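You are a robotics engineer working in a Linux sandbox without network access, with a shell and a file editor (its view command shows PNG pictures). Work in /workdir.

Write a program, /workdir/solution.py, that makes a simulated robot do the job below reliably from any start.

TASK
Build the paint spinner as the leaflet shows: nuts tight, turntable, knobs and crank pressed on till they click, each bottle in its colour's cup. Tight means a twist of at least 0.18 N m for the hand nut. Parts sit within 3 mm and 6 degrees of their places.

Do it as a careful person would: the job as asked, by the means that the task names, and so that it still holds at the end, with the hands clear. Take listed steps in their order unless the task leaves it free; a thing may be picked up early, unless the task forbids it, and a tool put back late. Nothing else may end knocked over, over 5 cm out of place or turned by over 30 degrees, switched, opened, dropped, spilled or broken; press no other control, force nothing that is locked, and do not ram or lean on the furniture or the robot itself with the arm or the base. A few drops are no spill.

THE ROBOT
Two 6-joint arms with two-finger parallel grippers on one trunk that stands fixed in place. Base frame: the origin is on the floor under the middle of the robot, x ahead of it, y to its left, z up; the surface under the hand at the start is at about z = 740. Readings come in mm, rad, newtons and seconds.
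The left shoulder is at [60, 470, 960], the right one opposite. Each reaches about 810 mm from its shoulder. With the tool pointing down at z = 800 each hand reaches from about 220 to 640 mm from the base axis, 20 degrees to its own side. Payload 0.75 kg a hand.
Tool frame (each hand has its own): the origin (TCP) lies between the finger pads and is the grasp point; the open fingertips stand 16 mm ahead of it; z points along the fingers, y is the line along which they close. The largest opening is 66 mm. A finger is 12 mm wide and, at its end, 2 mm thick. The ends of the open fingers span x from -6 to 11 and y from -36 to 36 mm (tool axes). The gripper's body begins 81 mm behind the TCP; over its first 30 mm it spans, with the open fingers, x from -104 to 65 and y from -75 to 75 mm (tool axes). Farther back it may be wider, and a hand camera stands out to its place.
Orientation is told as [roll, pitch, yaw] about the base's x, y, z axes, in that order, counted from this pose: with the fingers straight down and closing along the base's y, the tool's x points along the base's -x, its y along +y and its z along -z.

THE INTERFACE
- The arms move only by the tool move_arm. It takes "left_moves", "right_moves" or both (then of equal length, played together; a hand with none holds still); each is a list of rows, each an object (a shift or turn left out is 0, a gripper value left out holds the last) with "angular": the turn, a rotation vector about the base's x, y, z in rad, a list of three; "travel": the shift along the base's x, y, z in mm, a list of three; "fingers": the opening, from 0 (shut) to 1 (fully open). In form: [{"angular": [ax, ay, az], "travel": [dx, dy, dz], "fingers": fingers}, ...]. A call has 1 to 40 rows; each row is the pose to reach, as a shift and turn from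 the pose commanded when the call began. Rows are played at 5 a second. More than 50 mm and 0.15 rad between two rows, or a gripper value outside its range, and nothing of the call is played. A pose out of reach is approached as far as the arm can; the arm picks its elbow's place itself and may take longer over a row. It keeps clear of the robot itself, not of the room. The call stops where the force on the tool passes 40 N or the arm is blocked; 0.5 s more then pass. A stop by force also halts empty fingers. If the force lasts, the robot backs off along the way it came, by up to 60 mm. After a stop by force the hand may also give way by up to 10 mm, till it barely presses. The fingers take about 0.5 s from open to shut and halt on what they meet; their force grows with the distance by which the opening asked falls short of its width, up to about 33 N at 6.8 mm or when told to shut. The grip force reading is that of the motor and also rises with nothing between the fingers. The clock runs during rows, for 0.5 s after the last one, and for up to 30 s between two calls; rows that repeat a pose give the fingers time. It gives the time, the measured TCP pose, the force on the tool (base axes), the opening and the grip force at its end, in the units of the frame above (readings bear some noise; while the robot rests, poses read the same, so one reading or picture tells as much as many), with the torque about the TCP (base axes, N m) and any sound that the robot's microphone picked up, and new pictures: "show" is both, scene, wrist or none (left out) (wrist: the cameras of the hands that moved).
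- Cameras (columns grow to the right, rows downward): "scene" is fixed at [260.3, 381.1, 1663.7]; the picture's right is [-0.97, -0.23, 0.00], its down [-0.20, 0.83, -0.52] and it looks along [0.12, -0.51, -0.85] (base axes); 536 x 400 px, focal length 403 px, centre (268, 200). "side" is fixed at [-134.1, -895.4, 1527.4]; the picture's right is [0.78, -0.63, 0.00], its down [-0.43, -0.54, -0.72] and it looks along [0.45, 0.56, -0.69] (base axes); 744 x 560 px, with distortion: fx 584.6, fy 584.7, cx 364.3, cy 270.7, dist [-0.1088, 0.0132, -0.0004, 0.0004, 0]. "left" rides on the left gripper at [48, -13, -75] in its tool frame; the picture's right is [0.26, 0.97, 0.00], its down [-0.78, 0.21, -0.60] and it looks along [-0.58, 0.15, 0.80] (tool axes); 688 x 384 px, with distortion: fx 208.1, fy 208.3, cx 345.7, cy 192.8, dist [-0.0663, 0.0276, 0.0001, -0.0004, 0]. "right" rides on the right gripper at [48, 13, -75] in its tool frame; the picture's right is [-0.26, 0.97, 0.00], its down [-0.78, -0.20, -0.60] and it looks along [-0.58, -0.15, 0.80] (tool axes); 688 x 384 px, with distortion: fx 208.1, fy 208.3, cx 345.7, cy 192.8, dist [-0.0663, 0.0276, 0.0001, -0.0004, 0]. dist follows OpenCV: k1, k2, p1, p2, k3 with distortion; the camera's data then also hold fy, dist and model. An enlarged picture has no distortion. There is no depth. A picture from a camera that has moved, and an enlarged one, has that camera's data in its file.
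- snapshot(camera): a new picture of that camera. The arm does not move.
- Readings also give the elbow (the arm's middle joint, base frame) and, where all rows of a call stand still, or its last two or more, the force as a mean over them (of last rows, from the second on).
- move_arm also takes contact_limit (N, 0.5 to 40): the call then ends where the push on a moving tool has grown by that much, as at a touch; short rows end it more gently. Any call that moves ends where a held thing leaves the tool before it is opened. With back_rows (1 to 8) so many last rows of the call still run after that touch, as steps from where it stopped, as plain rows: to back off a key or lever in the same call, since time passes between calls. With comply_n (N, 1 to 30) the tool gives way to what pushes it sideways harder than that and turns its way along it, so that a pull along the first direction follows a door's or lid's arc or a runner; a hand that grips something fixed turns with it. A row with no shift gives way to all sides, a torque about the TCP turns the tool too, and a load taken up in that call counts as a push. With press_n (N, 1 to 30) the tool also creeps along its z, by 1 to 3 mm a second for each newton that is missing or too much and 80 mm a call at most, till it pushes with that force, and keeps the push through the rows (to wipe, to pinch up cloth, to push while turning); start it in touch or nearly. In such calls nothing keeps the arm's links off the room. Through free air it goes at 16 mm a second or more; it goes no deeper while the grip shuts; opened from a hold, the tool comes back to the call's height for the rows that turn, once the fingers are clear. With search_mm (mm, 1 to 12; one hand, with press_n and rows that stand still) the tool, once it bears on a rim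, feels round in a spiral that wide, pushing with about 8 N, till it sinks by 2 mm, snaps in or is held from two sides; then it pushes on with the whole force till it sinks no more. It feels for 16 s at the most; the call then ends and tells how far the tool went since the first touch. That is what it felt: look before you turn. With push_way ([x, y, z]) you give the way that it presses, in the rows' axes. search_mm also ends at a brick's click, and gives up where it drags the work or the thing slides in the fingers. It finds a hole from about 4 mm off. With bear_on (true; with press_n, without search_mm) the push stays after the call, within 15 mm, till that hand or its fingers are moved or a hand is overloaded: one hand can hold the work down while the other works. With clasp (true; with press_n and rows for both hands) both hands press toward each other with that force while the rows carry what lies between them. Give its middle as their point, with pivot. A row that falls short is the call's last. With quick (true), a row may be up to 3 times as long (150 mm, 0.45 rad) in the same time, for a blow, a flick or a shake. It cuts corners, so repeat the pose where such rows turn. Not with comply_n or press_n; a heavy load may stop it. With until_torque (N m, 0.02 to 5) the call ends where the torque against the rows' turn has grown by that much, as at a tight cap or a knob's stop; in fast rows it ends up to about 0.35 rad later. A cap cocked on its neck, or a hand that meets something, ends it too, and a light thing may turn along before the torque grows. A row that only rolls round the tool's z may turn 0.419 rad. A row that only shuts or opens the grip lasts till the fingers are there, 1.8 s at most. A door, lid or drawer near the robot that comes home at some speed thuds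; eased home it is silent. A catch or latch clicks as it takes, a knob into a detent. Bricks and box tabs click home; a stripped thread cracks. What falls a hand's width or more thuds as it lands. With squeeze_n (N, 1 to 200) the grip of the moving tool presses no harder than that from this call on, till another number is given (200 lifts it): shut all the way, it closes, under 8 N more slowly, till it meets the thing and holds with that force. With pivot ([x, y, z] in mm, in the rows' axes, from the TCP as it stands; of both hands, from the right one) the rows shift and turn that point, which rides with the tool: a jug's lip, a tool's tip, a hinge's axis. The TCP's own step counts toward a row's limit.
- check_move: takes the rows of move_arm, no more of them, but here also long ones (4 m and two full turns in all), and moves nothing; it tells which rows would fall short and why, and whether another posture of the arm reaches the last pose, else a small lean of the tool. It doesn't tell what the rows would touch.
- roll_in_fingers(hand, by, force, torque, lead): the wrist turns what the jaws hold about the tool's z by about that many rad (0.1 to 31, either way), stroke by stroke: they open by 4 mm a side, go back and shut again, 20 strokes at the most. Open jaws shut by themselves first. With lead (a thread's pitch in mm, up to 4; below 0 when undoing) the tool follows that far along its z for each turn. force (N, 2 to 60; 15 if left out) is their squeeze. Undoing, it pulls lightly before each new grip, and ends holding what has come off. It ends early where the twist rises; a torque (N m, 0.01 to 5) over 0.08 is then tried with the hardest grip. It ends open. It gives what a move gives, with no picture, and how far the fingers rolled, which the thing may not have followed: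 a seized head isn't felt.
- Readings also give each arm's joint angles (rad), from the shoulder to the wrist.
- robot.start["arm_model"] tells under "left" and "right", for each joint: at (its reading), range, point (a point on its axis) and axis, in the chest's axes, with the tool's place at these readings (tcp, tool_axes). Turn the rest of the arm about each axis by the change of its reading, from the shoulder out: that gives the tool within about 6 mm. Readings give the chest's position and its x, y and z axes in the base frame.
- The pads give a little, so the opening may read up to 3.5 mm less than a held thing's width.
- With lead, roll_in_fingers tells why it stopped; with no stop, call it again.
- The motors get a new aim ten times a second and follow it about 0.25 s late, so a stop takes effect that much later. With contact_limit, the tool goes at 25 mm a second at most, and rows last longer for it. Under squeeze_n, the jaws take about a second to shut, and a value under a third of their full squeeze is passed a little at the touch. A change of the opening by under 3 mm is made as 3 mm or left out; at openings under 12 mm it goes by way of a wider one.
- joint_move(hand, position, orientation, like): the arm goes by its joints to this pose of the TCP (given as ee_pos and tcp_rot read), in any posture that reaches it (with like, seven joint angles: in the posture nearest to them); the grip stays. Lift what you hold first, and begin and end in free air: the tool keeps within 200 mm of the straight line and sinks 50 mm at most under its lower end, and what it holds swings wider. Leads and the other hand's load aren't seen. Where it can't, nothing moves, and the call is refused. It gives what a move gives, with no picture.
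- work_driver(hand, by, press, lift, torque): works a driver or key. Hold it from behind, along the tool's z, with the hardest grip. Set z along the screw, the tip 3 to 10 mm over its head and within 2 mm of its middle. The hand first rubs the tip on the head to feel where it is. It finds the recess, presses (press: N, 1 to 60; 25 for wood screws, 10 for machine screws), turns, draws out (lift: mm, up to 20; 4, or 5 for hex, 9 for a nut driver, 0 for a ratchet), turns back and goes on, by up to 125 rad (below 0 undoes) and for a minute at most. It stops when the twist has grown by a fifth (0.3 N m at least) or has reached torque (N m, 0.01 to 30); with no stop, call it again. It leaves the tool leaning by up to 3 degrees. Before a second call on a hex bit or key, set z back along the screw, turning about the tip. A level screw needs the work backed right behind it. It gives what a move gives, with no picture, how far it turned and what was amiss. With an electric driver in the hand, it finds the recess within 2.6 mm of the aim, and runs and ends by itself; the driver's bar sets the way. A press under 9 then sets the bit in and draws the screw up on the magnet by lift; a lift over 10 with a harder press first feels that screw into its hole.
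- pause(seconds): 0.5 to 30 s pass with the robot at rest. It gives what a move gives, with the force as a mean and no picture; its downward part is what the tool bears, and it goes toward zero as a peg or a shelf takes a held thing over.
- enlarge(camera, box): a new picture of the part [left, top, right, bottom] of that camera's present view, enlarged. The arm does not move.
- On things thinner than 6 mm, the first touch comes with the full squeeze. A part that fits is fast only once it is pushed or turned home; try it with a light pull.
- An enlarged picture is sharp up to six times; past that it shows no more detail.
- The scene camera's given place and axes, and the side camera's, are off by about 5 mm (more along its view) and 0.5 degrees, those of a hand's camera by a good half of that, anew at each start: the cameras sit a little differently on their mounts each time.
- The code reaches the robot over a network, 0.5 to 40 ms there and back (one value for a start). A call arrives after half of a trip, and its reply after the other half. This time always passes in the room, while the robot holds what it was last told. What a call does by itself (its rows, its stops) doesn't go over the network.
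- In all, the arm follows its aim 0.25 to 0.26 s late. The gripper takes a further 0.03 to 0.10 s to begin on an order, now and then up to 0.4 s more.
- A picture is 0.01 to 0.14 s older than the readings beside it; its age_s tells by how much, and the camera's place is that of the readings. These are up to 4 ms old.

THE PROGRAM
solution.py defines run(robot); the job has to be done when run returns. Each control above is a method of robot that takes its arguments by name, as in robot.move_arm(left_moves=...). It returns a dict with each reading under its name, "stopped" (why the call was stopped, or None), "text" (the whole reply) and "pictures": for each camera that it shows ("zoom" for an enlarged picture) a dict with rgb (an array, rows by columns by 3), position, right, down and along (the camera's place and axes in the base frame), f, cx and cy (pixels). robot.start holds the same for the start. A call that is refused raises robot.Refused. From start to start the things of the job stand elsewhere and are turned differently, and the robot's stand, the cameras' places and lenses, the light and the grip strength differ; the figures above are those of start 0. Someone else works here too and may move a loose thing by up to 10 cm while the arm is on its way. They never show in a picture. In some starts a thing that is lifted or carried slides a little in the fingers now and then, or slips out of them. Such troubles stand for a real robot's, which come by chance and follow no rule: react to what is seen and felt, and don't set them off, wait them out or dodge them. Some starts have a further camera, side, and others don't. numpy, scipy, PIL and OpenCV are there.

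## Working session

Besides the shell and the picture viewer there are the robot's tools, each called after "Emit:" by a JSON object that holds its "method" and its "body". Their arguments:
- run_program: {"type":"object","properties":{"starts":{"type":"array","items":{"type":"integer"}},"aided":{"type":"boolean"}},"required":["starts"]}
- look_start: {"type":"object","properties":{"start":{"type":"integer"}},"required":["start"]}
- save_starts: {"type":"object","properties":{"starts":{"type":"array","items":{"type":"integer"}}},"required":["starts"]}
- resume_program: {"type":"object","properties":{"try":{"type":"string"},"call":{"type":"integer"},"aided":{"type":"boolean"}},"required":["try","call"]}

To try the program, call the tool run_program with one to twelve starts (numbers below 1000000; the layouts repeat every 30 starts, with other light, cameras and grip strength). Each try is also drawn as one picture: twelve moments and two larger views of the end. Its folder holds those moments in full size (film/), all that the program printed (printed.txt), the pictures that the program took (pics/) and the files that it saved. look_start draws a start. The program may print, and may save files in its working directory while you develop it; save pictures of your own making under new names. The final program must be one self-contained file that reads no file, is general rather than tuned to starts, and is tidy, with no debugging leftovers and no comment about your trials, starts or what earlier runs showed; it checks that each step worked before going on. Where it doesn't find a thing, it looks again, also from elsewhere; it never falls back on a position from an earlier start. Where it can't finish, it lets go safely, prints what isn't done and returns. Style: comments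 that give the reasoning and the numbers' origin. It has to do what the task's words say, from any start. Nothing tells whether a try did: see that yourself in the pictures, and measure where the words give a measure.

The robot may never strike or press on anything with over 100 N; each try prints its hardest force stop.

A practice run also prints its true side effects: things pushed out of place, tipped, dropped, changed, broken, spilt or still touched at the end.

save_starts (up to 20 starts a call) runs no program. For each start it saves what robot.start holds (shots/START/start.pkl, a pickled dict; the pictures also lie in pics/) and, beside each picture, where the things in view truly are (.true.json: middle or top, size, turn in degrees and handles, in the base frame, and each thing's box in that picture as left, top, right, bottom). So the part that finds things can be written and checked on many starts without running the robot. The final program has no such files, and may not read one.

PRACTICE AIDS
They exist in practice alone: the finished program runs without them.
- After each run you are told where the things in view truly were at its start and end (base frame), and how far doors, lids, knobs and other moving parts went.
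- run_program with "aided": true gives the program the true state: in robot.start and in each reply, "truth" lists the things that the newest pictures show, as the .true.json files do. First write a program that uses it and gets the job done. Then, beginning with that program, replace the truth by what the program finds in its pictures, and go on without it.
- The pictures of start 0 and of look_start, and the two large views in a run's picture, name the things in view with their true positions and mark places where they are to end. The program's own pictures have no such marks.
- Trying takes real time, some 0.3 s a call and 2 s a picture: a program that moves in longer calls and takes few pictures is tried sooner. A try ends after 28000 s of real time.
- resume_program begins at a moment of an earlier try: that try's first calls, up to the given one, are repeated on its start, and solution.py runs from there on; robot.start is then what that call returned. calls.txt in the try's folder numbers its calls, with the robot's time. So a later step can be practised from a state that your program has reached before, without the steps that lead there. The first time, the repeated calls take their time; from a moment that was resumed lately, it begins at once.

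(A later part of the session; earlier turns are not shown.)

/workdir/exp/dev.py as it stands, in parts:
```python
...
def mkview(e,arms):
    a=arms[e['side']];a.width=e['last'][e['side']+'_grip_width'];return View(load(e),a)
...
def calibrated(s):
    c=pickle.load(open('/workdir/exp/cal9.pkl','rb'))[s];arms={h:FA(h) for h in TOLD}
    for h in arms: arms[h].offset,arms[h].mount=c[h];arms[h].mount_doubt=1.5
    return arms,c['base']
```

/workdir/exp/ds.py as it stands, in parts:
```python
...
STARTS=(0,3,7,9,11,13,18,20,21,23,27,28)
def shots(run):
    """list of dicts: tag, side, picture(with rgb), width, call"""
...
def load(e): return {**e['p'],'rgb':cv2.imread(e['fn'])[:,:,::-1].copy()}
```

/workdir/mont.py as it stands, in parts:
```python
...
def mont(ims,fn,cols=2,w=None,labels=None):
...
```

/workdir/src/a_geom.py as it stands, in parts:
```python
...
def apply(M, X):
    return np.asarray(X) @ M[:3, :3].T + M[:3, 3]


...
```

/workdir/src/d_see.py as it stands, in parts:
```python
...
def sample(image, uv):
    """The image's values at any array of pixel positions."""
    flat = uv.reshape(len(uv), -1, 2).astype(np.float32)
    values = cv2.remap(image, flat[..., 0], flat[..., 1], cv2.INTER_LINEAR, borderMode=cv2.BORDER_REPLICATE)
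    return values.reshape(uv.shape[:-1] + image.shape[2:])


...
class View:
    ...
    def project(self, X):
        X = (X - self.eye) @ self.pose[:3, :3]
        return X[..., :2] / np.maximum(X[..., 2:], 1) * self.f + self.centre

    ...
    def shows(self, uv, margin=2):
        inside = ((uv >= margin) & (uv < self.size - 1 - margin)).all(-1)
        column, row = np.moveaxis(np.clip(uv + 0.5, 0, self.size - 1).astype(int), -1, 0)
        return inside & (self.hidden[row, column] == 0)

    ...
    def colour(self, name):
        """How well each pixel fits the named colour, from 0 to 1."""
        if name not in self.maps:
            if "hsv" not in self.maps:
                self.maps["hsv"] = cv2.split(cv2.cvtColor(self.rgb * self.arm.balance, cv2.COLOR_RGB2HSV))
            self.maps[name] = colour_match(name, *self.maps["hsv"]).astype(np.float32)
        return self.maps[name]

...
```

```bash
cd /workdir && cat src/c_arm.py src/d_see.py src/e_cal.py
```

```text
# ---------------------------------------------------------------------------------------------
# The arms: geometry (from robot.start["arm_model"]) and motion against the joints' friction.
# ---------------------------------------------------------------------------------------------

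SHOULDER = {"right": np.array([60.0, -470, 960]), "left": np.array([60.0, 470, 960])}
UPPER_ARM, FOREARM, HAND = np.array([59.55, 0, 300.0]), 300.0, 199.7
DOWN = np.diag([-1.0, 1, -1])                                   # the tool's axes at roll = pitch = yaw = 0
WRIST_TO_TOOL = np.array([[0, 0, 1.0], [0, 1, 0], [-1, 0, 0]])
# The joint ranges, less a margin; the elbow and the wrist's pitch also stay off their straight
# positions, where small moves of the tool need large moves of the joints.
JOINT_LOW = np.array([-2.9, -1.7, 0.46, -2.6, 0.2, -2.88])
JOINT_HIGH = np.array([2.9, 1.18, 2.95, 2.6, 2.1, 2.88])
STIFFNESS = np.array([30.0, 60, 55, 12, 20, 10])                # N m per rad


def links(side, q):
    """The elbow, the wrist and the tool's pose at these joint angles."""
    A = rz(q[0]) @ ry(q[1])
    B = A @ ry(q[2] - np.pi / 2)
    W = B @ rx(q[3]) @ ry(q[4]) @ rx(q[5])
    elbow = SHOULDER[side] + A @ UPPER_ARM
    wrist = elbow + B[:, 0] * FOREARM
    return elbow, wrist, pose(W @ WRIST_TO_TOOL, wrist + W[:, 0] * HAND)


def forward(side, q):
    return links(side, q)[2]


def inverse(side, M):
    """Joint angles, elbow up, for one tool pose or a stack of them; a straight elbow if too far."""
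    w = M[..., :3, 3] - M[..., :3, 2] * HAND - SHOULDER[side]
    upper, bend = np.linalg.norm(UPPER_ARM), np.arctan2(UPPER_ARM[0], UPPER_ARM[2])
    d = np.minimum(np.linalg.norm(w, axis=-1), upper + FOREARM - 0.01)
    q0 = np.arctan2(w[..., 1], w[..., 0])
    q1 = (np.arctan2(np.hypot(w[..., 0], w[..., 1]), w[..., 2]) - bend
          - np.arccos(np.clip((upper ** 2 + d ** 2 - FOREARM ** 2) / (2 * upper * d), -1, 1)))
    q2 = np.pi + bend - np.arccos(np.clip((upper ** 2 + FOREARM ** 2 - d ** 2) / (2 * upper * FOREARM), -1, 1))
    B = Rotation.from_euler("ZY", np.stack([q0, q1 + q2 - np.pi / 2], -1)).as_matrix()
    W = np.swapaxes(B, -1, -2) @ M[..., :3, :3] @ WRIST_TO_TOOL.T
    return np.stack([q0, q1, q2, np.arctan2(W[..., 1, 0], -W[..., 2, 0]), np.arccos(np.clip(W[..., 0, 0], -1, 1)),
                     np.arctan2(W[..., 0, 1], W[..., 0, 2])], -1)


def jacobian(side, q):
    """The tool's turn and shift (base axes) for each rad of each joint."""
    elbow, wrist, M = links(side, q)
    A = rz(q[0])
    B = A @ ry(q[1] + q[2] - np.pi / 2)
    axes = np.array([UPWARD, A[:, 1], A[:, 1], B[:, 0], (B @ rx(q[3]))[:, 1], M[:3, 2]])
    points = np.array([SHOULDER[side], SHOULDER[side], elbow, wrist, wrist, wrist])
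    return np.r_[axes.T, np.cross(axes, M[:3, 3] - points).T]


def hand_axes(yaw, lean=0.0):
    """Fingers down, closing level; a positive lean points them outward along the yaw."""
    return rz(yaw) @ ry(-lean) @ DOWN


def between(A, B, share):
    return pose(rot(rotvec(B[:3, :3] @ A[:3, :3].T) * share) @ A[:3, :3], A[:3, 3] + (B[:3, 3] - A[:3, 3]) * share)


def gap(A, B):
    return np.linalg.norm(A[:3, 3] - B[:3, 3]), np.linalg.norm(rotvec(A[:3, :3] @ B[:3, :3].T))


class Arm:
    """A joint trails its command by middle +- friction, by the way it last slid. Both are learnt
    as the arm moves and added to every command, so that the joints end where they are wanted."""

    def __init__(self, robot, side):
        self.robot, self.side = robot, side
        self.offset = np.zeros(6)               # true joint angles less their readings
        self.middle = np.array([0, -0.016, -0.005, 0, -0.001, 0])
        self.friction = np.array([0.0025, 0.014, 0.008, 0.003, 0.005, 0.004])
        self.doubt = np.tile(np.diag([0.005, 0.002]) ** 2, (6, 1, 1))
        self.squeeze = None
        self.read(robot.start)
        self.forget_command()

    def read(self, reply):
        self.reply = reply
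        R = Rotation.from_euler("xyz", reply[self.side + "_tcp_rot"]).as_matrix() @ DOWN
        self.q = inverse(self.side, pose(R, reply[self.side + "_ee_pos"]))
        self.width = reply[self.side + "_grip_width"]
        self.force = np.array(reply.get(self.side + "_mean force", reply[self.side + "_force"]))

    def forget_command(self):
        """The command isn't reported: after the robot has changed it, it is taken to be at rest."""
        self.command = self.q + self.middle
        self.doubt[:, 0, 0] += 0.01 ** 2

    @property
    def tool(self):
        return forward(self.side, self.q + self.offset)

    def joints_for(self, M):
        return inverse(self.side, M) - self.offset

    def send(self, commands, opening=None, **options):
        """Plays joint commands as rows, split where a step is longer than a row may be."""
        start = forward(self.side, self.command)
        steps, last = [], self.command
        for c in commands:
            far, turn = gap(forward(self.side, last), forward(self.side, c))
            count = int(max(far / 48, turn / 0.143)) + 1
            steps += [last + (c - last) * (k + 1) / count for k in range(count)]
            last = c
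        for k in range(0, len(steps), 40):
            rows = []
            for c in steps[k:k + 40]:
                M = forward(self.side, c)
                rows.append({"travel": (M[:3, 3] - start[:3, 3]).tolist(),
                             "angular": rotvec(M[:3, :3] @ start[:3, :3].T).tolist()})
                if opening is not None:
                    rows[-1]["fingers"] = float(np.clip(opening / 66, 0, 1))
            self.read(self.robot.move_arm(**{self.side + "_moves": rows}, **options))
            self.command, start = c, M
            if self.reply["stopped"]:
                self.forget_command()
                return False
        return True

    def follow(self, path, opening=None, learn=True, **options):
        """Plays joint angles, one set for each row, with the friction added."""
        commands, last, lead = [], self.q, self.command - self.q
        way = np.zeros(6)
        for q in path:
            moving = abs(q - last) > 0.0004
            way = np.where(moving, np.sign(q - last), way)
            lead = np.where(moving, self.middle + way * self.friction, lead)
            last = np.where(moving, q, last)
            commands.append(last + lead)
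        before = self.q
        done = self.send(commands, opening, **options)
        if done and learn:
            self.learn(way, self.q - before)
        return done

    def learn(self, way, moved):
        for j in np.flatnonzero(way):
            h = np.array([1, way[j]])
            P = self.doubt[j] + np.diag([0.001 + 0.01 * min(abs(moved[j]), 0.3), 0.0004]) ** 2
            gain = P @ h / (h @ P @ h + 0.0008 ** 2)
            miss = np.clip(self.command[j] - self.q[j] - self.middle[j] - way[j] * self.friction[j], -0.03, 0.03)
            self.middle[j] += gain[0] * miss
            self.friction[j] = np.clip(self.friction[j] + gain[1] * miss, 0.001, 0.03)
            self.doubt[j] = P - np.outer(gain, h @ P)

    def line(self, goal, step=35.0, start=None):
        """Joint angles along a straight line to a tool pose, slowing down at its end."""
        start = self.tool if start is None else start
        far, turn = gap(start, goal)
        length = max(far / step, turn / 0.125)
        shares = np.linspace(0, 1, int(length + 0.6) + 2)[1:]
        if length > 0.7:
            shares = np.r_[np.linspace(0, 1 - 0.25 / length, int(length + 0.6) + 1)[1:], 1]
        return [self.joints_for(between(start, goal, s)) for s in shares]

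    def move(self, goal, step=35.0, opening=None, **options):
        return self.follow(self.line(goal, step), opening, **options)

    def settle(self, goal, point=(0, 0, 0), within=0.4, tries=5):
        """Corrects the pose till a point on the tool is where it belongs."""
        for _ in range(tries):
            if np.linalg.norm(apply(self.tool, point) - apply(goal, point)) < within \
                    and gap(self.tool, goal)[1] < 0.003 + within / 100:
                return True
            if not self.follow([self.joints_for(goal)]):
                return False
        return False

    def fingers(self, opening, squeeze=None):
        options = {}
        if squeeze is not None and squeeze != self.squeeze:
            self.squeeze = options["squeeze_n"] = squeeze
        return self.send([self.command], opening, **options)


# ---------------------------------------------------------------------------------------------
# Pictures, and fitting a shape's pose to them.
# ---------------------------------------------------------------------------------------------

def ramp(x, zero, one):
    return np.clip((x - zero) / (one - zero), 0, 1)


def sample(image, uv):
    """The image's values at any array of pixel positions."""
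    flat = uv.reshape(len(uv), -1, 2).astype(np.float32)
    values = cv2.remap(image, flat[..., 0], flat[..., 1], cv2.INTER_LINEAR, borderMode=cv2.BORDER_REPLICATE)
    return values.reshape(uv.shape[:-1] + image.shape[2:])


def camera_pose(picture):
    axes = np.array([picture["right"], picture["down"], picture["along"]]).T
    return pose(Rotation.from_matrix(axes).as_matrix(), picture["position"])


class View:
    """An enlarged (and so undistorted) picture from a hand's camera."""

    def __init__(self, picture, arm):
        self.arm, self.opening = arm, arm.width
        self.q = inverse(arm.side, camera_pose(picture) @ inv(arm.told_mount))
        self.f, self.centre = picture["f"], np.array([picture["cx"], picture["cy"]]) - 0.5
        self.rgb = cv2.GaussianBlur(picture["rgb"].astype(np.float32), (0, 0), 0.8)
        self.size = np.array(self.rgb.shape[1::-1])
        self.maps = {}
        self.update()

    def update(self):
        """Places the camera by the arm's present calibration, and marks what the fingers hide."""
        self.tool = forward(self.arm.side, self.q + self.arm.offset)
        self.pose = self.tool @ self.arm.mount
        self.eye = self.pose[:3, 3]
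        self.hidden = np.zeros(self.rgb.shape[:2], np.uint8)
        for corners in finger_blocks(self.opening, self.arm.mount_doubt):
            hull = cv2.convexHull(np.clip(self.project(apply(self.tool, corners)), -2e4, 2e4).astype(np.int32))
            cv2.fillConvexPoly(self.hidden, hull, 1)

    def project(self, X):
        X = (X - self.eye) @ self.pose[:3, :3]
        return X[..., :2] / np.maximum(X[..., 2:], 1) * self.f + self.centre

    def rays(self, uv):
        xy = (np.asarray(uv) - self.centre) / self.f
        return unit(np.concatenate([xy, np.ones_like(xy[..., :1])], -1)) @ self.pose[:3, :3].T

    def at_height(self, uv, z):
        rays = self.rays(uv)
        return self.eye + rays * (z - self.eye[2]) / np.minimum(rays[..., 2:], -1e-3)

    def shows(self, uv, margin=2):
        inside = ((uv >= margin) & (uv < self.size - 1 - margin)).all(-1)
        column, row = np.moveaxis(np.clip(uv + 0.5, 0, self.size - 1).astype(int), -1, 0)
        return inside & (self.hidden[row, column] == 0)

    def scale(self, X):
        """Pixels for a millimetre at this place."""
        return self.f / max((X - self.eye) @ self.pose[:3, 2], 30)

    def colour(self, name):
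        """How well each pixel fits the named colour, from 0 to 1."""
        if name not in self.maps:
            if "hsv" not in self.maps:
                self.maps["hsv"] = cv2.split(cv2.cvtColor(self.rgb * self.arm.balance, cv2.COLOR_RGB2HSV))
            self.maps[name] = colour_match(name, *self.maps["hsv"]).astype(np.float32)
        return self.maps[name]

    def colours_at(self, names, uv):
        """The match with each point's own colour; the points run along the first axis."""
        values = np.zeros(uv.shape[:-1], np.float32)
        for name in set(names):
            values[names == name] = sample(self.colour(name), uv[names == name])
        return values


class Edges:
    """The points of a shape's edges that a view shows, with their normals in the picture."""

    def __init__(self, view, shape, M, others=(), spacing=5.0):
        eye = apply(inv(M), view.eye)
        X, along, outward, names = shape.edges(eye, spacing / view.scale(M[:3, 3]))
        uv = view.project(apply(M, X))
        keep = view.shows(uv)
        self.share = keep.mean()                # of the edges, those in the picture and past the fingers
        far = np.linalg.norm(X - eye, axis=1)
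        keep[keep] = shape.hit(eye, unit(X[keep] - eye)) > far[keep] - 0.6
        for other, N in others:
            keep[keep] = other.hit(apply(inv(N), view.eye), view.rays(uv[keep]) @ N[:3, :3]) > far[keep] - 1.5
        self.X, self.uv, self.names = apply(M, X[keep]), uv[keep], names[keep]
        self.normal = unit(view.project(self.X + along[keep] @ M[:3, :3].T * 0.1) - self.uv)[:, ::-1] * (1, -1)
        out = view.project(self.X + outward[keep] @ M[:3, :3].T * 0.1) - self.uv
        self.normal *= np.where((out * self.normal).sum(1) < 0, -1, 1)[:, None]
        beside = view.rays(self.uv + 1.5 * self.normal) @ M[:3, :3]
        self.outline = outward[keep].any(1) & (shape.hit(eye, beside, self.names) == np.inf)

    def across(self, steps):
        return self.uv[:, None] + self.normal[:, None] * np.asarray(steps)[None, :, None]

    def by_colour(self, view, reach):
        """How far out along each normal the shape's colour ends, and how clearly."""
        steps = np.arange(-reach - 3, reach + 4)
        uv = self.across(steps)
        total = np.cumsum(view.colours_at(self.names, uv), axis=1)
        drop = (2 * total[:, 3:-3] - total[:, :-6] - total[:, 6:]) / 3 * view.shows(uv[:, 3:-3], 0)
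        best = (drop * np.exp(-(steps[3:-3] / reach) ** 2)).argmax(1)
        return steps[best + 3] + 0.5, ramp(drop[np.arange(len(best)), best], 0.15, 0.6) * self.outline

    def by_gradient(self, view, reach):
        """How far along each normal the nearest clear edge lies, to a fraction of a pixel."""
        steps = np.arange(-reach - 1, reach + 1.1, 0.5)
        values = sample(view.rgb, self.across(steps))
        slope = np.linalg.norm(values[:, 2:] - values[:, :-2], axis=2)
        slope /= np.sqrt((values[:, 1:-1].mean(2) + 15) / 120)      # an edge in the dark is fainter
        a, b, c = slope[:, :-2], slope[:, 1:-1], slope[:, 2:]
        merit = ((b >= c) & (b > a)) * np.minimum(b, 25) * np.exp(-1.4 * (steps[2:-2] / reach) ** 2)
        best = np.arange(len(b)), merit.argmax(1)
        a, b, c = a[best], b[best], c[best]
        found = steps[best[1] + 2] + 0.25 * (a - c) / np.minimum(a - 2 * b + c, -1e-6) * (merit[best] > 0)
        return found, ramp(b, 2, 10) * (merit[best] > 0)

    def slopes(self, view, origin):
        """Pixels along the normals for each rad about the origin and each mm."""
        X = (self.X - view.eye) @ view.pose[:3, :3]
        G = np.c_[self.normal, -(self.normal * X[:, :2]).sum(1) / X[:, 2]] * view.f / X[:, 2:] @ view.pose[:3, :3].T
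        return np.c_[np.cross(self.X - origin, G), G]


def moved(M, d):
    """M turned about its own origin and shifted, both in the base's axes."""
    return pose(rot(d[:3]) @ M[:3, :3], M[:3, 3] + d[3:])


def difference(M, N):
    return np.r_[rotvec(M[:3, :3] @ N[:3, :3].T), M[:3, 3] - N[:3, 3]]


def belief(turn, place, axes=np.eye(3)):
    """The information in a guess with these standard deviations about and along the axes."""
    A = np.kron(np.eye(2), axes)
    return A @ np.diag(1 / np.r_[np.broadcast_to(turn, 3), np.broadcast_to(place, 3)] ** 2.0) @ A.T


COARSE, FINE = (24, 12, 6), (4, 3, 2)       # reaches of the search in pixels, round by round


def fit(views, shape, M, prior, rounds=COARSE + FINE, others=(), guess=None):
    """The pose that lays the shape's edges on the pictures', and the information in it.
    Long reaches go by colour, which has few false edges; short ones by the sharper gradient."""
    guess, information = M if guess is None else guess, np.zeros((6, 6))
    for reach in rounds:
        rows = []
        for view in views:
            edges = Edges(view, shape, M, others)
            if len(edges.X) >= 8:
                found, weight = (edges.by_colour if reach > 4 else edges.by_gradient)(view, reach)
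                # The shapes are good to 0.15 mm, and neighbouring points err alike: count 40 at most.
                noise = np.hypot(0.22 * reach, 0.15 * view.scale(M[:3, 3]))
                rows.append(np.c_[edges.slopes(view, M[:3, 3]), found,
                                  weight / max(weight.sum() / 40, 1) / noise ** 2])
        if not rows:
            break
        rows = np.concatenate(rows)
        J, found, weight = rows[:, :6], rows[:, 6], rows[:, 7]
        d, pull = np.zeros(6), prior @ difference(M, guess)
        for width in reach * np.array([1, 0.6, 0.4, 0.4]):
            w = weight / (1 + ((found - J @ d) / width) ** 2) ** 2
            information = J.T @ (J * w[:, None])
            d = np.linalg.solve(information + prior, J.T @ (w * found) - pull)
        M = moved(M, d)
    return M, information


def agreement(view, shape, M, others=()):
    """The shares of the edges that the picture bears out, of the outline at which the colour
    ends, and of the shape that is in view."""
    edges = Edges(view, shape, M, others)
    if edges.outline.sum() < 6:
        return 0.0, 0.0, 0.0
    slack = np.clip(0.45 * view.scale(M[:3, 3]), 0.9, 2.5)
    found, weight = edges.by_gradient(view, 3)
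    inner, outer = view.colours_at(edges.names, edges.across([-1.2 - slack, 1.2 + slack]))[edges.outline].T
    return np.mean((abs(found) < slack) * np.minimum(2 * weight, 1)), np.mean(inner - outer), edges.share


def swing_into_place(view, shape, M, angle):
    """Tries turns of the camera up to this angle, and moves the shape to where its colours fit best."""
    edges = Edges(view, shape, M, spacing=9)
    if edges.outline.sum() < 6:
        return M
    gap = max(0.12 * angle * view.f, 2)
    rays, names = view.rays(edges.across([-gap, gap]))[edges.outline], edges.names[edges.outline]
    x, y, z = np.meshgrid(*(np.linspace(-angle, angle, n) for n in (15, 15, 5)))
    sight = swing(view.pose[:3, 2], unit(M[:3, 3] - view.eye)) @ view.pose[:3, :3]
    turns = Rotation.from_rotvec(np.c_[x.ravel(), y.ravel(), z.ravel()] @ sight.T).as_matrix()
    uv = view.project(view.eye + 100 * np.einsum("tij,nkj->ntki", turns, rays))
    match = view.colours_at(names, uv)
    best = turns[((match[..., 0] - match[..., 1]) * view.shows(uv).all(-1)).sum(0).argmax()]
    return pose(best, view.eye - best @ view.eye) @ M


# ---------------------------------------------------------------------------------------------
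# Calibration. The hands lie some degrees off their readings because each joint's zero is off.
# Sightings of the base from many postures give these zeros and the cameras' places on the hands.
# ---------------------------------------------------------------------------------------------

JOINT_STEP = 0.0009         # rad: the scatter of a reading that comes in steps of 2.3 mrad


def cross_matrix(v):
    return np.cross(np.eye(3), v)


def calibrate(arms, sightings, base):
    """Sets the arms' offsets and mounts and returns the base's pose, by least squares. A sighting
    is a view, the base's pose in that camera and that pose's covariance in the camera's axes."""
    sigma = np.r_[np.tile([0.05] * 6 + [0.006] * 3 + [3.0] * 3, len(arms)), 10, 1e3, 1e3]
    misfits = []
    for _ in range(6):
        state = np.r_[np.concatenate([np.r_[a.offset, to_twist(inv(a.told_mount) @ a.mount)] for a in arms]), 0, 0, 0]
        H, g, misfits = np.diag(sigma ** -2.0), -state / sigma ** 2, []
        for view, seen, covariance in sightings:
            arm, k = view.arm, 12 * arms.index(view.arm)
            tool = forward(arm.side, view.q + arm.offset)
            camera = tool @ arm.mount
            M, R = camera @ seen, camera[:3, :3]
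            joints = adjoint(pose(None, tool[:3, 3] - M[:3, 3])) @ jacobian(arm.side, view.q + arm.offset)
            J = np.zeros((6, len(sigma)))
            J[:, k:k + 6], J[:, k + 6:k + 12] = joints, adjoint(pose(R, camera[:3, 3] - M[:3, 3]))
            J[2:5, -3:] = -np.eye(3)
            axes, miss = np.kron(np.eye(2), R), difference(M, base)
            W = np.linalg.inv(axes @ covariance @ axes.T + joints @ joints.T * JOINT_STEP ** 2)
            misfits.append(miss @ W @ miss)
            W /= 1 + misfits[-1] / 30                   # a false sighting counts for little
            H += J.T @ W @ J
            g -= J.T @ W @ miss
        d = np.linalg.solve(H, g)
        for k, arm in zip((0, 12), arms):
            arm.offset = arm.offset + d[k:k + 6]
            arm.mount = arm.mount @ from_twist(d[k + 6:k + 12])
        base = moved(base, np.r_[0, 0, d[-3:], 0])
    return base, np.array(misfits), np.sqrt(np.diag(np.linalg.inv(H)))


def sight_base(view, base):
    """A sighting of the base from its expected pose, which may be 7 degrees off; or None."""
    loose = belief(0.1, 25)
    for M in (base, swing_into_place(view, BASE, base, 0.13)):
        M, information = fit([view], BASE, M, loose)
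        edges, colours, share = agreement(view, BASE, M)
        if edges > 0.5 and colours > 0.4 and share > 0.4:
            axes = np.kron(np.eye(2), view.pose[:3, :3])
            return view, inv(view.pose) @ M, axes.T @ np.linalg.inv(information + loose / 100) @ axes
    return None
```

```bash
cd /workdir && cat exp/dev.py exp/h4.py exp/h5.py exp/h6.py exp/ds.py exp/rec.py mont.py tr.py
```

```text
import sys,time;sys.path.insert(0,'/workdir')
from ds import *
from tr import truth,start
for _f in('a_geom','b_shape','c_arm','c_parts','d_see','e_cal'): exec(compile(open(f'/workdir/src/{_f}.py').read(),f'/workdir/src/{_f}.py','exec'))
np.set_printoptions(precision=2,suppress=True,linewidth=200)
TOLD={'right':from_twist(np.array([-0.4483,-0.5822,1.7594,47.30,13.20,-72.98])),'left':from_twist(np.array([-0.5436,-0.4182,1.2642,48.07,-13.10,-75.38]))}
class FA:
    def __init__(s,side): s.side=side;s.offset=np.zeros(6);s.told_mount=TOLD[side];s.mount=TOLD[side].copy();s.width=66;s.mount_doubt=5;s.balance=np.ones(3,np.float32)/255
def mkview(e,arms):
    a=arms[e['side']];a.width=e['last'][e['side']+'_grip_width'];return View(load(e),a)
def draw(v,items,k=1,gam=0.7,others=(),mask=False,crop=None):
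    im=cv2.resize((np.clip(v.rgb/255.,0,1)**gam*255).astype(np.uint8),None,fx=k,fy=k,interpolation=cv2.INTER_CUBIC)
    if mask:
        cs,_=cv2.findContours(cv2.resize(v.hidden,None,fx=k,fy=k),cv2.RETR_LIST,cv2.CHAIN_APPROX_SIMPLE);cv2.drawContours(im,cs,-1,(255,0,255),1)
    for sh,M in items:
        E=Edges(v,sh,M,others,spacing=5/k)
        for u,o in zip(E.uv,E.outline): cv2.circle(im,tuple(np.round(((u+0.5)*k-0.5)*16).astype(int)),10,(0,255,0) if o else (0,255,255),-1,cv2.LINE_AA,4)
    if crop is not None:
        c=(v.project(items[0][1][:3,3]+items[0][1][:3,2]*crop[1])*k);h=crop[0]*v.scale(items[0][1][:3,3])*k
        im=cv2.getRectSubPix(im,(int(2*h),int(2*h)),tuple(map(float,c)))
    return im
def calibrated(s):
    c=pickle.load(open('/workdir/exp/cal9.pkl','rb'))[s];arms={h:FA(h) for h in TOLD}
    for h in arms: arms[h].offset,arms[h].mount=c[h];arms[h].mount_doubt=1.5
    return arms,c['base']
from dev import *
out={}
for s in STARTS:
    t0=time.time();S=shots(f'009_start{s}');arms={h:FA(h) for h in TOLD};b=[t for t in truth(s) if t['name']=='spinner base'][0]
    base=B0=pose(rz(np.radians(b['yaw'])),b['centre'][:2]+[748]);sights=[];Q=[]
    for e in S:
        if e['tag']!='cal': continue
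        v=mkview(e,arms);r=sight_base(v,base)
        if r is None: Q.append('-');continue
        Q.append('%d/%d'%tuple(np.array(agreement(v,BASE,v.pose@r[1])[:2])*10));sights.append(r);base,mis,sd=calibrate(list(arms.values()),sights,base)
    print(s,' '.join(Q),'%.1fs'%(time.time()-t0));print('   mis',mis.astype(int),'base',difference(base,B0)[2:5]*(57.3,1,1))
    if s in(0,3):
      for h,a in arms.items(): print('   ',h,a.offset*1e3,to_twist(inv(a.told_mount)@a.mount)*([1e3]*3+[1]*3))
      print('   sd',sd*(([1e3]*9+[1]*3)*2+[1e3,1,1]))
    out[s]={**{h:(a.offset,a.mount) for h,a in arms.items()},'base':base,'sights':[(e[0].arm.side,e[0].q,e[1],e[2]) for e in sights]}
pickle.dump(out,open('exp/cal9.pkl','wb'))
from dev import *
ims=[]
for s,idx in((0,(10,12,16)),(3,(12,14,18))):
    arms,base=calibrated(s);S=[e for e in shots(f'009_start{s}') if e['tag']=='cal']
    for i in idx:
        v=mkview(S[i],arms);M,_=fit([v],BASE,base,belief(0.1,25));ims.append(draw(v,[(BASE,M)],1.3,mask=True))
mont(ims,'v/a.jpg',2)
from dev import *
for s in STARTS:
    S=shots(f'009_start{s}');o='%2d'%s
    for h in('right','left'):
        W=[]
        for e in S:
            if e['side']==h and e['tag']=='cal':
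                im=load(e)['rgb'];H,Sa,V=cv2.split(cv2.cvtColor(im.astype(np.float32)/255,cv2.COLOR_RGB2HSV));m=(H>22)&(H<60)&(Sa>0.25)&(Sa<0.65)&(V>0.3)
                W.append(np.median(im[m],0))
        W=np.array(W);w=np.median(W,0);o+='  %s rgb %s R/G %.2f(%.3f) B/G %.2f(%.3f) G %d..%d'%(h[0],w.astype(int),w[0]/w[1],(W[:,0]/W[:,1]).std(),w[2]/w[1],(W[:,2]/W[:,1]).std(),W[:,1].min(),W[:,1].max())
    print(o)
import sys;sys.path.insert(0,'/workdir')
import pickle,glob,json,cv2,numpy as np
from mont import mont
STARTS=(0,3,7,9,11,13,18,20,21,23,27,28)
def shots(run):
    """list of dicts: tag, side, picture(with rgb), width, call"""
    L=pickle.load(open(f'/workdir/runs/{run}/log.pkl','rb'));out=[];last=None
    files=sorted(f for f in glob.glob(f'/workdir/runs/{run}/pics/*.png') if '/000_' not in f);files.sort(key=lambda f:int(f.split('/')[-1].split('_')[0]))
    for i,(n,k,o,tag) in enumerate(L):
        if 'right_ee_pos' in o: last=o
        for c,p in o.get('pictures',{}).items():
            fn=files[len(out)]
            out.append(dict(tag=tag,side=k.get('camera'),p=p,fn=fn,last=last,call=i+1))
    return out
def load(e): return {**e['p'],'rgb':cv2.imread(e['fn'])[:,:,::-1].copy()}
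import pickle
class Rec:
    def __init__(s,r): s.r=r;s.start=r.start;s.Refused=r.Refused;s.log=[];s.tag=None;s.extra=None
    def __getattr__(s,n):
        def f(**k):
            o=getattr(s.r,n)(**k);e={a:b for a,b in o.items() if a not in('pictures','text')}
            e['pictures']={c:{a:b for a,b in p.items() if a!='rgb'} for c,p in o.get('pictures',{}).items()}
            s.log.append((n,k,e,s.tag));return o
        return f
    def save(s): pickle.dump(s.log,open('log.pkl','wb'))
import cv2,numpy as np
def mont(ims,fn,cols=2,w=None,labels=None):
    ims=[i.copy() for i in ims]
    if w: ims=[cv2.resize(i,(w,int(i.shape[0]*w/i.shape[1])),interpolation=cv2.INTER_AREA if w<i.shape[1] else cv2.INTER_CUBIC) for i in ims]
    H=max(i.shape[0] for i in ims);W=max(i.shape[1] for i in ims)
    rows=(len(ims)+cols-1)//cols;o=np.zeros((rows*H,cols*W,3),np.uint8)
    for k,i in enumerate(ims):
        i=np.ascontiguousarray(i)
        if labels: cv2.putText(i,str(labels[k]),(4,16),0,0.5,(0,255,255),1,cv2.LINE_AA)
        o[k//cols*H:k//cols*H+i.shape[0],k%cols*W:k%cols*W+i.shape[1]]=i
    cv2.imwrite(fn,o[:,:,::-1],[cv2.IMWRITE_JPEG_QUALITY,92] if fn.endswith('jpg') else [])
import json,glob,pickle,numpy as np
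def truth(s):
    T={}
    for f in glob.glob(f'/workdir/shots/{s}/pics/*.true.json'):
        for t in json.load(open(f))['things']:
            T[(t['name'],tuple(t['centre']))]=t
    return [T[k] for k in sorted(T)]
def start(s): return pickle.load(open(f'/workdir/shots/{s}/start.pkl','rb'))
```

```bash
cd /workdir && cat exp/e5.py; cat exp/geo.py; cat exp/fake.py
```

```text
MOUNT={'right':from_twist(np.array([-0.4491,-0.5833,1.7598,47.295,13.22,-72.91])),'left':from_twist(np.array([-0.5447,-0.419,1.2632,48.04,-13.11,-75.31]))}
def ok(side,M):
    q=inverse(side,M);return (q>JOINT_LOW).all() and (q<JOINT_HIGH).all() and gap(forward(side,q),M)[0]<1
def run(robot):
    robot=Rec(robot);th=list(robot.start['truth']);As={s:Arm(robot,s) for s in('right','left')}
    CLEAR=unit([-0.24,0,1])
    def goto(A,M):
        q=inverse(A.side,M) if M.shape==(4,4) else M
        n=int(max(gap(A.tool,forward(A.side,q))[0]/42,abs(q-A.q).max()/0.12))+1
        A.follow([A.q+(q-A.q)*s for s in list(np.arange(1,n+1)/n)+[1,1]],66,learn=False)
    def zoom(A,X,size,tag):
        p=apply(inv(A.tool@MOUNT[A.side]),X);uv=p[:2]/p[2]*208+(345.7,192.8);w=min(max(size*208/p[2],688/6),688);h=w*384/688
        x=np.clip(uv[0]-w/2,0,688-w);y=np.clip(uv[1]-h/2,0,384-h);robot.tag=tag
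        r=robot.enlarge(camera=A.side,box=[float(x),float(y),float(x+w),float(y+h)]);robot.tag=None;return r['pictures']['zoom']
    def snap(A,tag):
        robot.tag=tag;r=robot.snapshot(camera=A.side);robot.tag=None;return r['pictures'][A.side]
    def view(A,X,d,yaw,lean):
        R=hand_axes(yaw,lean);return pose(R,X-R@CLEAR*d-R@MOUNT[A.side][:3,3])
    park={'right':np.array([-0.6,-0.5,1.9,0,1.6,0]),'left':np.array([0.5,-0.5,1.9,0,1.6,0])}
    c=np.array([t for t in th if t['name']=='spinner base'][0]['centre']);c[2]=748
    goto(As['left'],park['left'])
    for side,A in As.items():
        S=SHOULDER[side];az=heading(c-S);sg=1 if side=='right' else -1
        for r,da,z,roll in((330,0,1120,0),(430,-0.25,1130,0.9),(250,-0.45,1200,1.9),(420,0,1290,2.5),(280,0.4,1230,0.6),(450,0.25,1150,-0.7),(230,0.1,1100,-1.6),(380,-0.1,1260,-2.4),(300,-0.6,1120,-0.6),(470,0,1200,0)):
            w=S+[r*np.cos(az+da*sg),r*np.sin(az+da*sg),z-960];R=swing(-UPWARD,unit(c-w))@hand_axes(az+roll)
            for _ in range(4): R=swing(R@CLEAR,unit(c-w-R@(MOUNT[side][:3,3]+[0,0,HAND])))@R
            M=pose(R,w+R[:,2]*HAND)
            if not ok(side,M): print('skip',side,r,da);continue
            goto(A,M);zoom(A,c,480,'cal')
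        for a in (-0.75,-0.3,0.15,0.6,1.05) if side=='right' else (-0.2,-0.55,-0.9,-1.25):
            for k,(r,lean) in enumerate(((250,-0.05),(420,0.05),(560,0.25))):
                M=pose(hand_axes(a,lean),S+[r*np.cos(a),r*np.sin(a),60])
                goto(A,M);robot.tag='survey';robot.enlarge(camera=side,box=[170,0,520,195]);robot.tag=None
                if k==2: snap(A,'wide')
                if k==1 and a in(0.15,-0.9):
                    for o in(66,44,22,0):
                        A.fingers(o);snap(A,'fingers');robot.tag='tips';robot.enlarge(camera=side,box=[230,90,470,224]);robot.tag=None
        items=[(t['name'],np.array(t['centre'],float),max(t['size'])) for t in th if t['name']!='spinner base']
        if side=='left':
            g=[t for t in th if t['name']=='splash guard'][0]['centre'];X=np.array([420,(g[1]+c[1]+250)/2,750.])
            goto(A,view(A,X,400,-0.5,0));p=zoom(A,X,700,'find');hsv=cv2.cvtColor(p['rgb'],cv2.COLOR_RGB2HSV)
            for nm,m,sz in(('turntable',(hsv[...,0]>122)&(hsv[...,0]<148)&(hsv[...,1]>100),80),('knob',(hsv[...,0]>155)&(hsv[...,0]<177)&(hsv[...,1]>60)&(hsv[...,1]<170)&(hsv[...,2]>110),36)):
                n,lab,st,ce=cv2.connectedComponentsWithStats(m.astype(np.uint8))
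                if n>1:
                    u=ce[1+np.argmax(st[1:,4])];d=np.array([p['right'],p['down'],p['along']]).T@[(u[0]-p['cx'])/p['f'],(u[1]-p['cy'])/p['f'],1]
                    items.append((nm,p['position']+d*(755-p['position'][2])/d[2],sz))
        items=[i for i in items if (np.linalg.norm(i[1]-SHOULDER['right'])<680 or i[1][1]<-200)==(side=='right')]
        for nm,X,sz in sorted(items,key=lambda i:heading(i[1]-S)):
            a=heading(X-S);n=0
            for d,yaw,lean in((200,0,-0.1),(215,0.8,0.3),(215,-0.8,0.3),(300,0,0.75),(260,1.2,0.6),(260,-1.2,0.6),(230,0,0.3),(230,0.4,0.45)):
                M=view(A,X,d+0.3*sz,a+yaw,lean)
                if ok(side,M) and M[2,3]>848 and M[0,3]<620 and np.hypot(*(M[:3,3]-S)[:2])>200 and n<3:
                    goto(A,M);zoom(A,X,sz*1.8+70,nm);n+=1
        goto(A,park[side])
    robot.save()
import sys;sys.path.insert(0,'/workdir')
exec(open('/workdir/src/a_geom.py').read());exec(open('/workdir/src/b_shape.py').read())
import pickle
from mont import mont
class V:
    def __init__(s,p):
        s.rgb=p['rgb'];s.f=np.array([p['f'],p.get('fy',p['f'])]);s.c=np.array([p['cx'],p['cy']]);s.d=p.get('dist')
        s.pose=pose(np.array([p['right'],p['down'],p['along']]).T,p['position'])
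        u,_,vt=np.linalg.svd(s.pose[:3,:3]);s.pose[:3,:3]=u@vt
        s.img=cv2.GaussianBlur(s.rgb.astype(np.float32),(0,0),0.7)
    def px(s,X):
        xy=X[...,:2]/np.maximum(X[...,2:],1)
        if s.d is not None:
            k1,k2,p1,p2,_=s.d;x,y=xy[...,0],xy[...,1];r2=x*x+y*y;g=1+k1*r2+k2*r2*r2
            xy=np.stack([x*g+2*p1*x*y+p2*(r2+2*x*x),y*g+p1*(r2+2*y*y)+2*p2*x*y],-1)
        return xy*s.f+s.c-0.5
def samples(v,sh,P,sp=5,mask=None):
    eye=inv(P)[:3,3];X,Tn,N,col=sh.edges(eye,sp*max(P[2,3],100)/v.f[0])
    d=X-eye;L=np.linalg.norm(d,axis=1);ok=sh.hit(eye,d/L[:,None])>L-0.6
    Xc=apply(P,X);uv=v.px(Xc);H,W=v.rgb.shape[:2]
    ok&=(Xc[:,2]>20)&(uv[:,0]>3)&(uv[:,1]>3)&(uv[:,0]<W-4)&(uv[:,1]<H-4)
    X,Tn,Xc,uv,N=X[ok],Tn[ok],Xc[ok],uv[ok],N[ok]
    t=unit(v.px(apply(P,X+0.1*Tn))-uv);n=t[:,::-1]*(1,-1)
    if mask is not None:
        ok=~mask[uv[:,1].astype(int),uv[:,0].astype(int)];X,uv,n,N=X[ok],uv[ok],n[ok],N[ok]
    return X,uv,n,N
def measure(v,uv,n,L):
    s=np.arange(-L-1,L+1.1,0.5);m=(uv[:,None]+n[:,None]*s[None,:,None]).astype(np.float32)
    I=cv2.remap(v.img,m[...,0],m[...,1],cv2.INTER_CUBIC,borderMode=cv2.BORDER_REPLICATE)
    g=np.linalg.norm(I[:,2:]-I[:,:-2],axis=2);s=s[1:-1]
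    pk=(g[:,1:-1]>=g[:,2:])&(g[:,1:-1]>g[:,:-2]);sc=pk*np.minimum(g[:,1:-1],25)*np.exp(-0.5*(s[1:-1]/(0.6*L))**2)
    k=sc.argmax(1)+1;i=np.arange(len(uv));a,b,c=g[i,k-1],g[i,k],g[i,k+1]
    return s[k]+0.25*(a-c)/np.minimum(a-2*b+c,-1e-6),np.clip((b-2)/10,0,1)*(sc.max(1)>0)
def jac(v,P,X,n):
    Xc=apply(P,X);G=np.stack([((v.px(Xc+0.01*e)-v.px(Xc))*n).sum(1)/0.01 for e in np.eye(3)],1)@P[:3,:3]
    return np.c_[np.cross(X,G),G]
def fit(v,sh,P,Ls,sig,mask=None):
    P0=P.copy();I0=np.diag(1/np.array(sig,float)**2)
    for L in Ls:
        X,uv,n,_=samples(v,sh,P,mask=mask)
        if len(X)<8:return P,0,9
        r,w0=measure(v,uv,n,L);J=jac(v,P,X,n);d=np.zeros(6);e=to_twist(inv(P0)@P)
        for it in range(5):
            w=w0/(1+((r-J@d)/(0.25*L))**2)**2/(0.3*L)**2
            d=np.linalg.solve(J.T@(J*w[:,None])+I0,J.T@(w*r)-I0@e)
        P=P@from_twist(d);res=r-J@d
    good=(abs(res)<1)&(w0>0.2)
    return P,good.mean(),np.sqrt((res[good]**2).mean()) if good.any() else 9
def draw(v,sh,P,k=1,mask=None,im=None,gam=0.7):
    if im is None: im=cv2.resize(((v.rgb/255.)**gam*255).astype(np.uint8),None,fx=k,fy=k,interpolation=cv2.INTER_CUBIC)
    for u in samples(v,sh,P,4/k,mask)[1]: cv2.circle(im,tuple(np.round(((u+0.5)*k-0.5)*16).astype(int)),10,(0,255,0),-1,cv2.LINE_AA,4)
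    return im
def base_shape(p):
    s=Shape().block((-p['a'],-p['b'],-8),(p['a'],p['b'],-0.3),0);s.lines=s.lines[:1]
    for x in(p['xs'],(p['xs']+p['xc'])/2,p['xc']): s.lathe([(p['rp'],0),(p['rp'],p['hp']-2),(p['rp']-1.5,p['hp']),(0,p['hp'])],0,(x,p['y']),skip=(0,1))
    for x in(-p['xp'],p['xp']): s.lathe([(p['rq'],0),(p['rq'],p['hq']-1.5),(p['rq']-1.2,p['hq']),(0,p['hq'])],0,(x,p['y']),skip=(0,1))
    for k in range(3): s.lathe([(p['ro'],0),(p['ro'],p['hc']),(p['ri'],p['hc']),(p['ri'],0)],0,(p['x0']+k*p['dx'],p['yc']),skip=(3,))
    return s
BP=dict(a=154.7,b=84.7,xs=-45.2,xc=75.4,rp=3,hp=28,y=10.1,xp=137.8,rq=3,hq=55,ro=15.8,ri=12.6,hc=18,x0=48.3,dx=42.1,yc=-63)
def refine(build,p,items,names,rounds=4,L=3,sig=(1,1,1,100,100,100)):
    """items: list of [view,P,mask]; joint refinement of dimensions and poses"""
    for rd in range(rounds):
        sh=build(p);H=np.eye(len(names))/2.**2;g=np.zeros(len(names));back=[]
        alt=[build({**p,k:p[k]+0.01}) for k in names]
        for it in items:
            v,P,mask=it[:3];sg=it[3] if len(it)>3 else sig
            P,fr,rms=fit(v,sh,P,[L,L],sg,mask);it[1]=P
            eye=inv(P)[:3,3];sp=4*max(P[2,3],100)/v.f[0]
            XA=sh.edges(eye,sp)[0];X,uv,n,_=samples(v,sh,P,4,mask)
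            from scipy.spatial import cKDTree
            r,w=measure(v,uv,n,L);w=w/(1+(r/(0.3*L))**2)**2/0.5**2
            D=[]
            for a in alt:
                XB=a.edges(eye,sp)[0];dd,j=cKDTree(XB).query(X);Y=np.where(dd[:,None]<0.05,XB[j],X)
                D.append(((v.px(apply(P,Y))-uv)*n).sum(1)/0.01)
            D=np.array(D).T;J=jac(v,P,X,n)
            A=J.T@(J*w[:,None])+np.diag(1/np.array(sg,float)**2);B=J.T@(D*w[:,None])
            H+=D.T@(D*w[:,None])-B.T@np.linalg.solve(A,B);g+=D.T@(w*r)-B.T@np.linalg.solve(A,J.T@(w*r));back.append((A,B,J.T@(w*r)))
        d=np.linalg.solve(H,g)
        for it,(A,B,c) in zip(items,back): it[1]=it[1]@from_twist(np.linalg.solve(A,c-B@d))
        p={**p,**{k:p[k]+x for k,x in zip(names,d)}}
    sd=np.sqrt(np.diag(np.linalg.inv(H)))
    print(' '.join('%s=%.2f(%.2f)'%(k,p[k],s) for k,s in zip(names,sd)))
    return p
import sys;sys.path.insert(0,'/workdir')
from tr import *
exec(open('/workdir/solution.py').read())
class Fake:
    Refused=Exception
    def __init__(s,n):
        s.start=start(n);s.start['truth']=truth(n);s.M={h:pose(Rotation.from_euler('xyz',s.start[h+'_tcp_rot']).as_matrix()@DOWN,s.start[h+'_ee_pos']) for h in('left','right')};s.n=0;s.t=0
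    def rep(s,cam=None):
        o=dict(s.start);o['stopped']=None
        for h,M in s.M.items(): o[h+'_ee_pos']=M[:3,3].tolist();o[h+'_tcp_rot']=Rotation.from_matrix(M[:3,:3]@DOWN).as_euler('xyz').tolist()
        o['pictures']={**o['pictures'],'zoom':o['pictures']['left']};return o
    def move_arm(s,**k):
        for h in s.M:
            if h+'_moves' in k: r=k[h+'_moves'][-1];s.M[h]=pose(rot(r['angular'])@s.M[h][:3,:3],s.M[h][:3,3]+r['travel']);s.t+=0.5+0.2*len(k[h+'_moves'])
        return s.rep()
    def enlarge(s,**k): s.n+=1;return s.rep()
    snapshot=enlarge
import os;os.chdir('/tmp')
for n in (0,7,11,23): f=Fake(n);run(f);print(n,f.n,f.t)
```

View /workdir/start0/pics/000_scene.png

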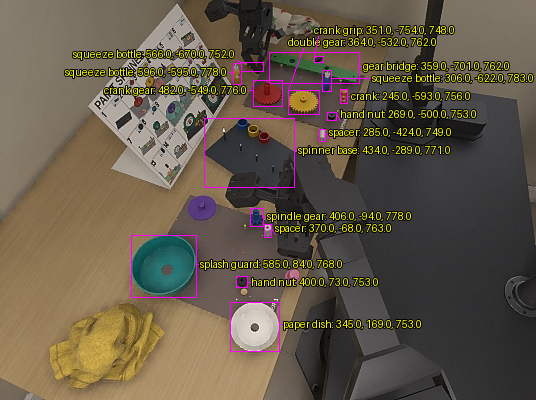

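```bash
cd /workdir && cat >> exp/dev.py <<'EOF'
WOOD=np.array([160,135,98],np.float32)
def wood_of(S,h):
    W=[]
    for e in S:
        if e['side']==h and e['tag']=='cal':
            im=load(e)['rgb'][::4,::4];H,Sa,V=cv2.split(cv2.cvtColor(im.astype(np.float32)/255,cv2.COLOR_RGB2HSV));m=(H>22)&(H<60)&(Sa>0.25)&(Sa<0.65)&(V>0.3)
            W.append(np.median(im[m],0))
    return np.median(W,0)
def balanced(arms,S):
    for h,a in arms.items(): a.balance=(WOOD/wood_of(S,h)/255).astype(np.float32)
EOF
cat > exp/h7.py <<'EOF'
from dev import *
# colour of the plate top and side in well fitted views
T=[];D=[];O=[]
for s in STARTS:
    arms,base=calibrated(s);S=shots(f'009_start{s}');balanced(arms,S)
    for e in S:
        if e['tag']!='cal' or e['side']!='right': continue
        v=mkview(e,arms);v.colour('red');hsv=np.dstack(v.maps['hsv'])
        rng=np.random.default_rng(0);P=np.c_[rng.uniform(-150,150,60),rng.uniform(20,80,60),np.zeros(60)]
        uv=v.project(apply(base,P));k=v.shows(uv);T.append(sample(hsv,uv[k])) if k.any() else 0
        P=np.c_[rng.uniform(-150,150,60),rng.choice([-1,1],60)*rng.uniform(92,100,60),-8+np.zeros(60)]
        uv=v.project(apply(base,P));k=v.shows(uv);O.append(sample(hsv,uv[k])) if k.any() else 0
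for n,A in(('top',T),('out',O)):
    A=np.concatenate(A);print(n);print(np.percentile(A,[1,5,25,50,75,95,99],axis=0).T)
ims=[]
for s,idx in((0,(10,12)),(3,(12,14)),(9,(13,15))):
    arms,base=calibrated(s);S=shots(f'009_start{s}');balanced(arms,S);S=[e for e in S if e['tag']=='cal']
    for i in idx:
        v=mkview(S[i],arms);ims.append(np.clip(v.rgb*v.arm.balance*255,0,255).astype(np.uint8))
mont(ims,'v/a.jpg',2)
EOF
python3 exp/h7.py
```

```text
top
[[ 65.84 205.09 213.55 218.26 223.5  233.57 248.92]
 [  0.02   0.04   0.06   0.07   0.09   0.11   0.14]
 [  0.23   0.25   0.28   0.3    0.32   0.42   0.58]]
out
[[ 31.88  33.64  34.98  35.65  36.21  37.19 162.86]
 [  0.05   0.27   0.37   0.38   0.4    0.41   0.43]
 [  0.3    0.43   0.56   0.61   0.64   0.69   0.72]]
```

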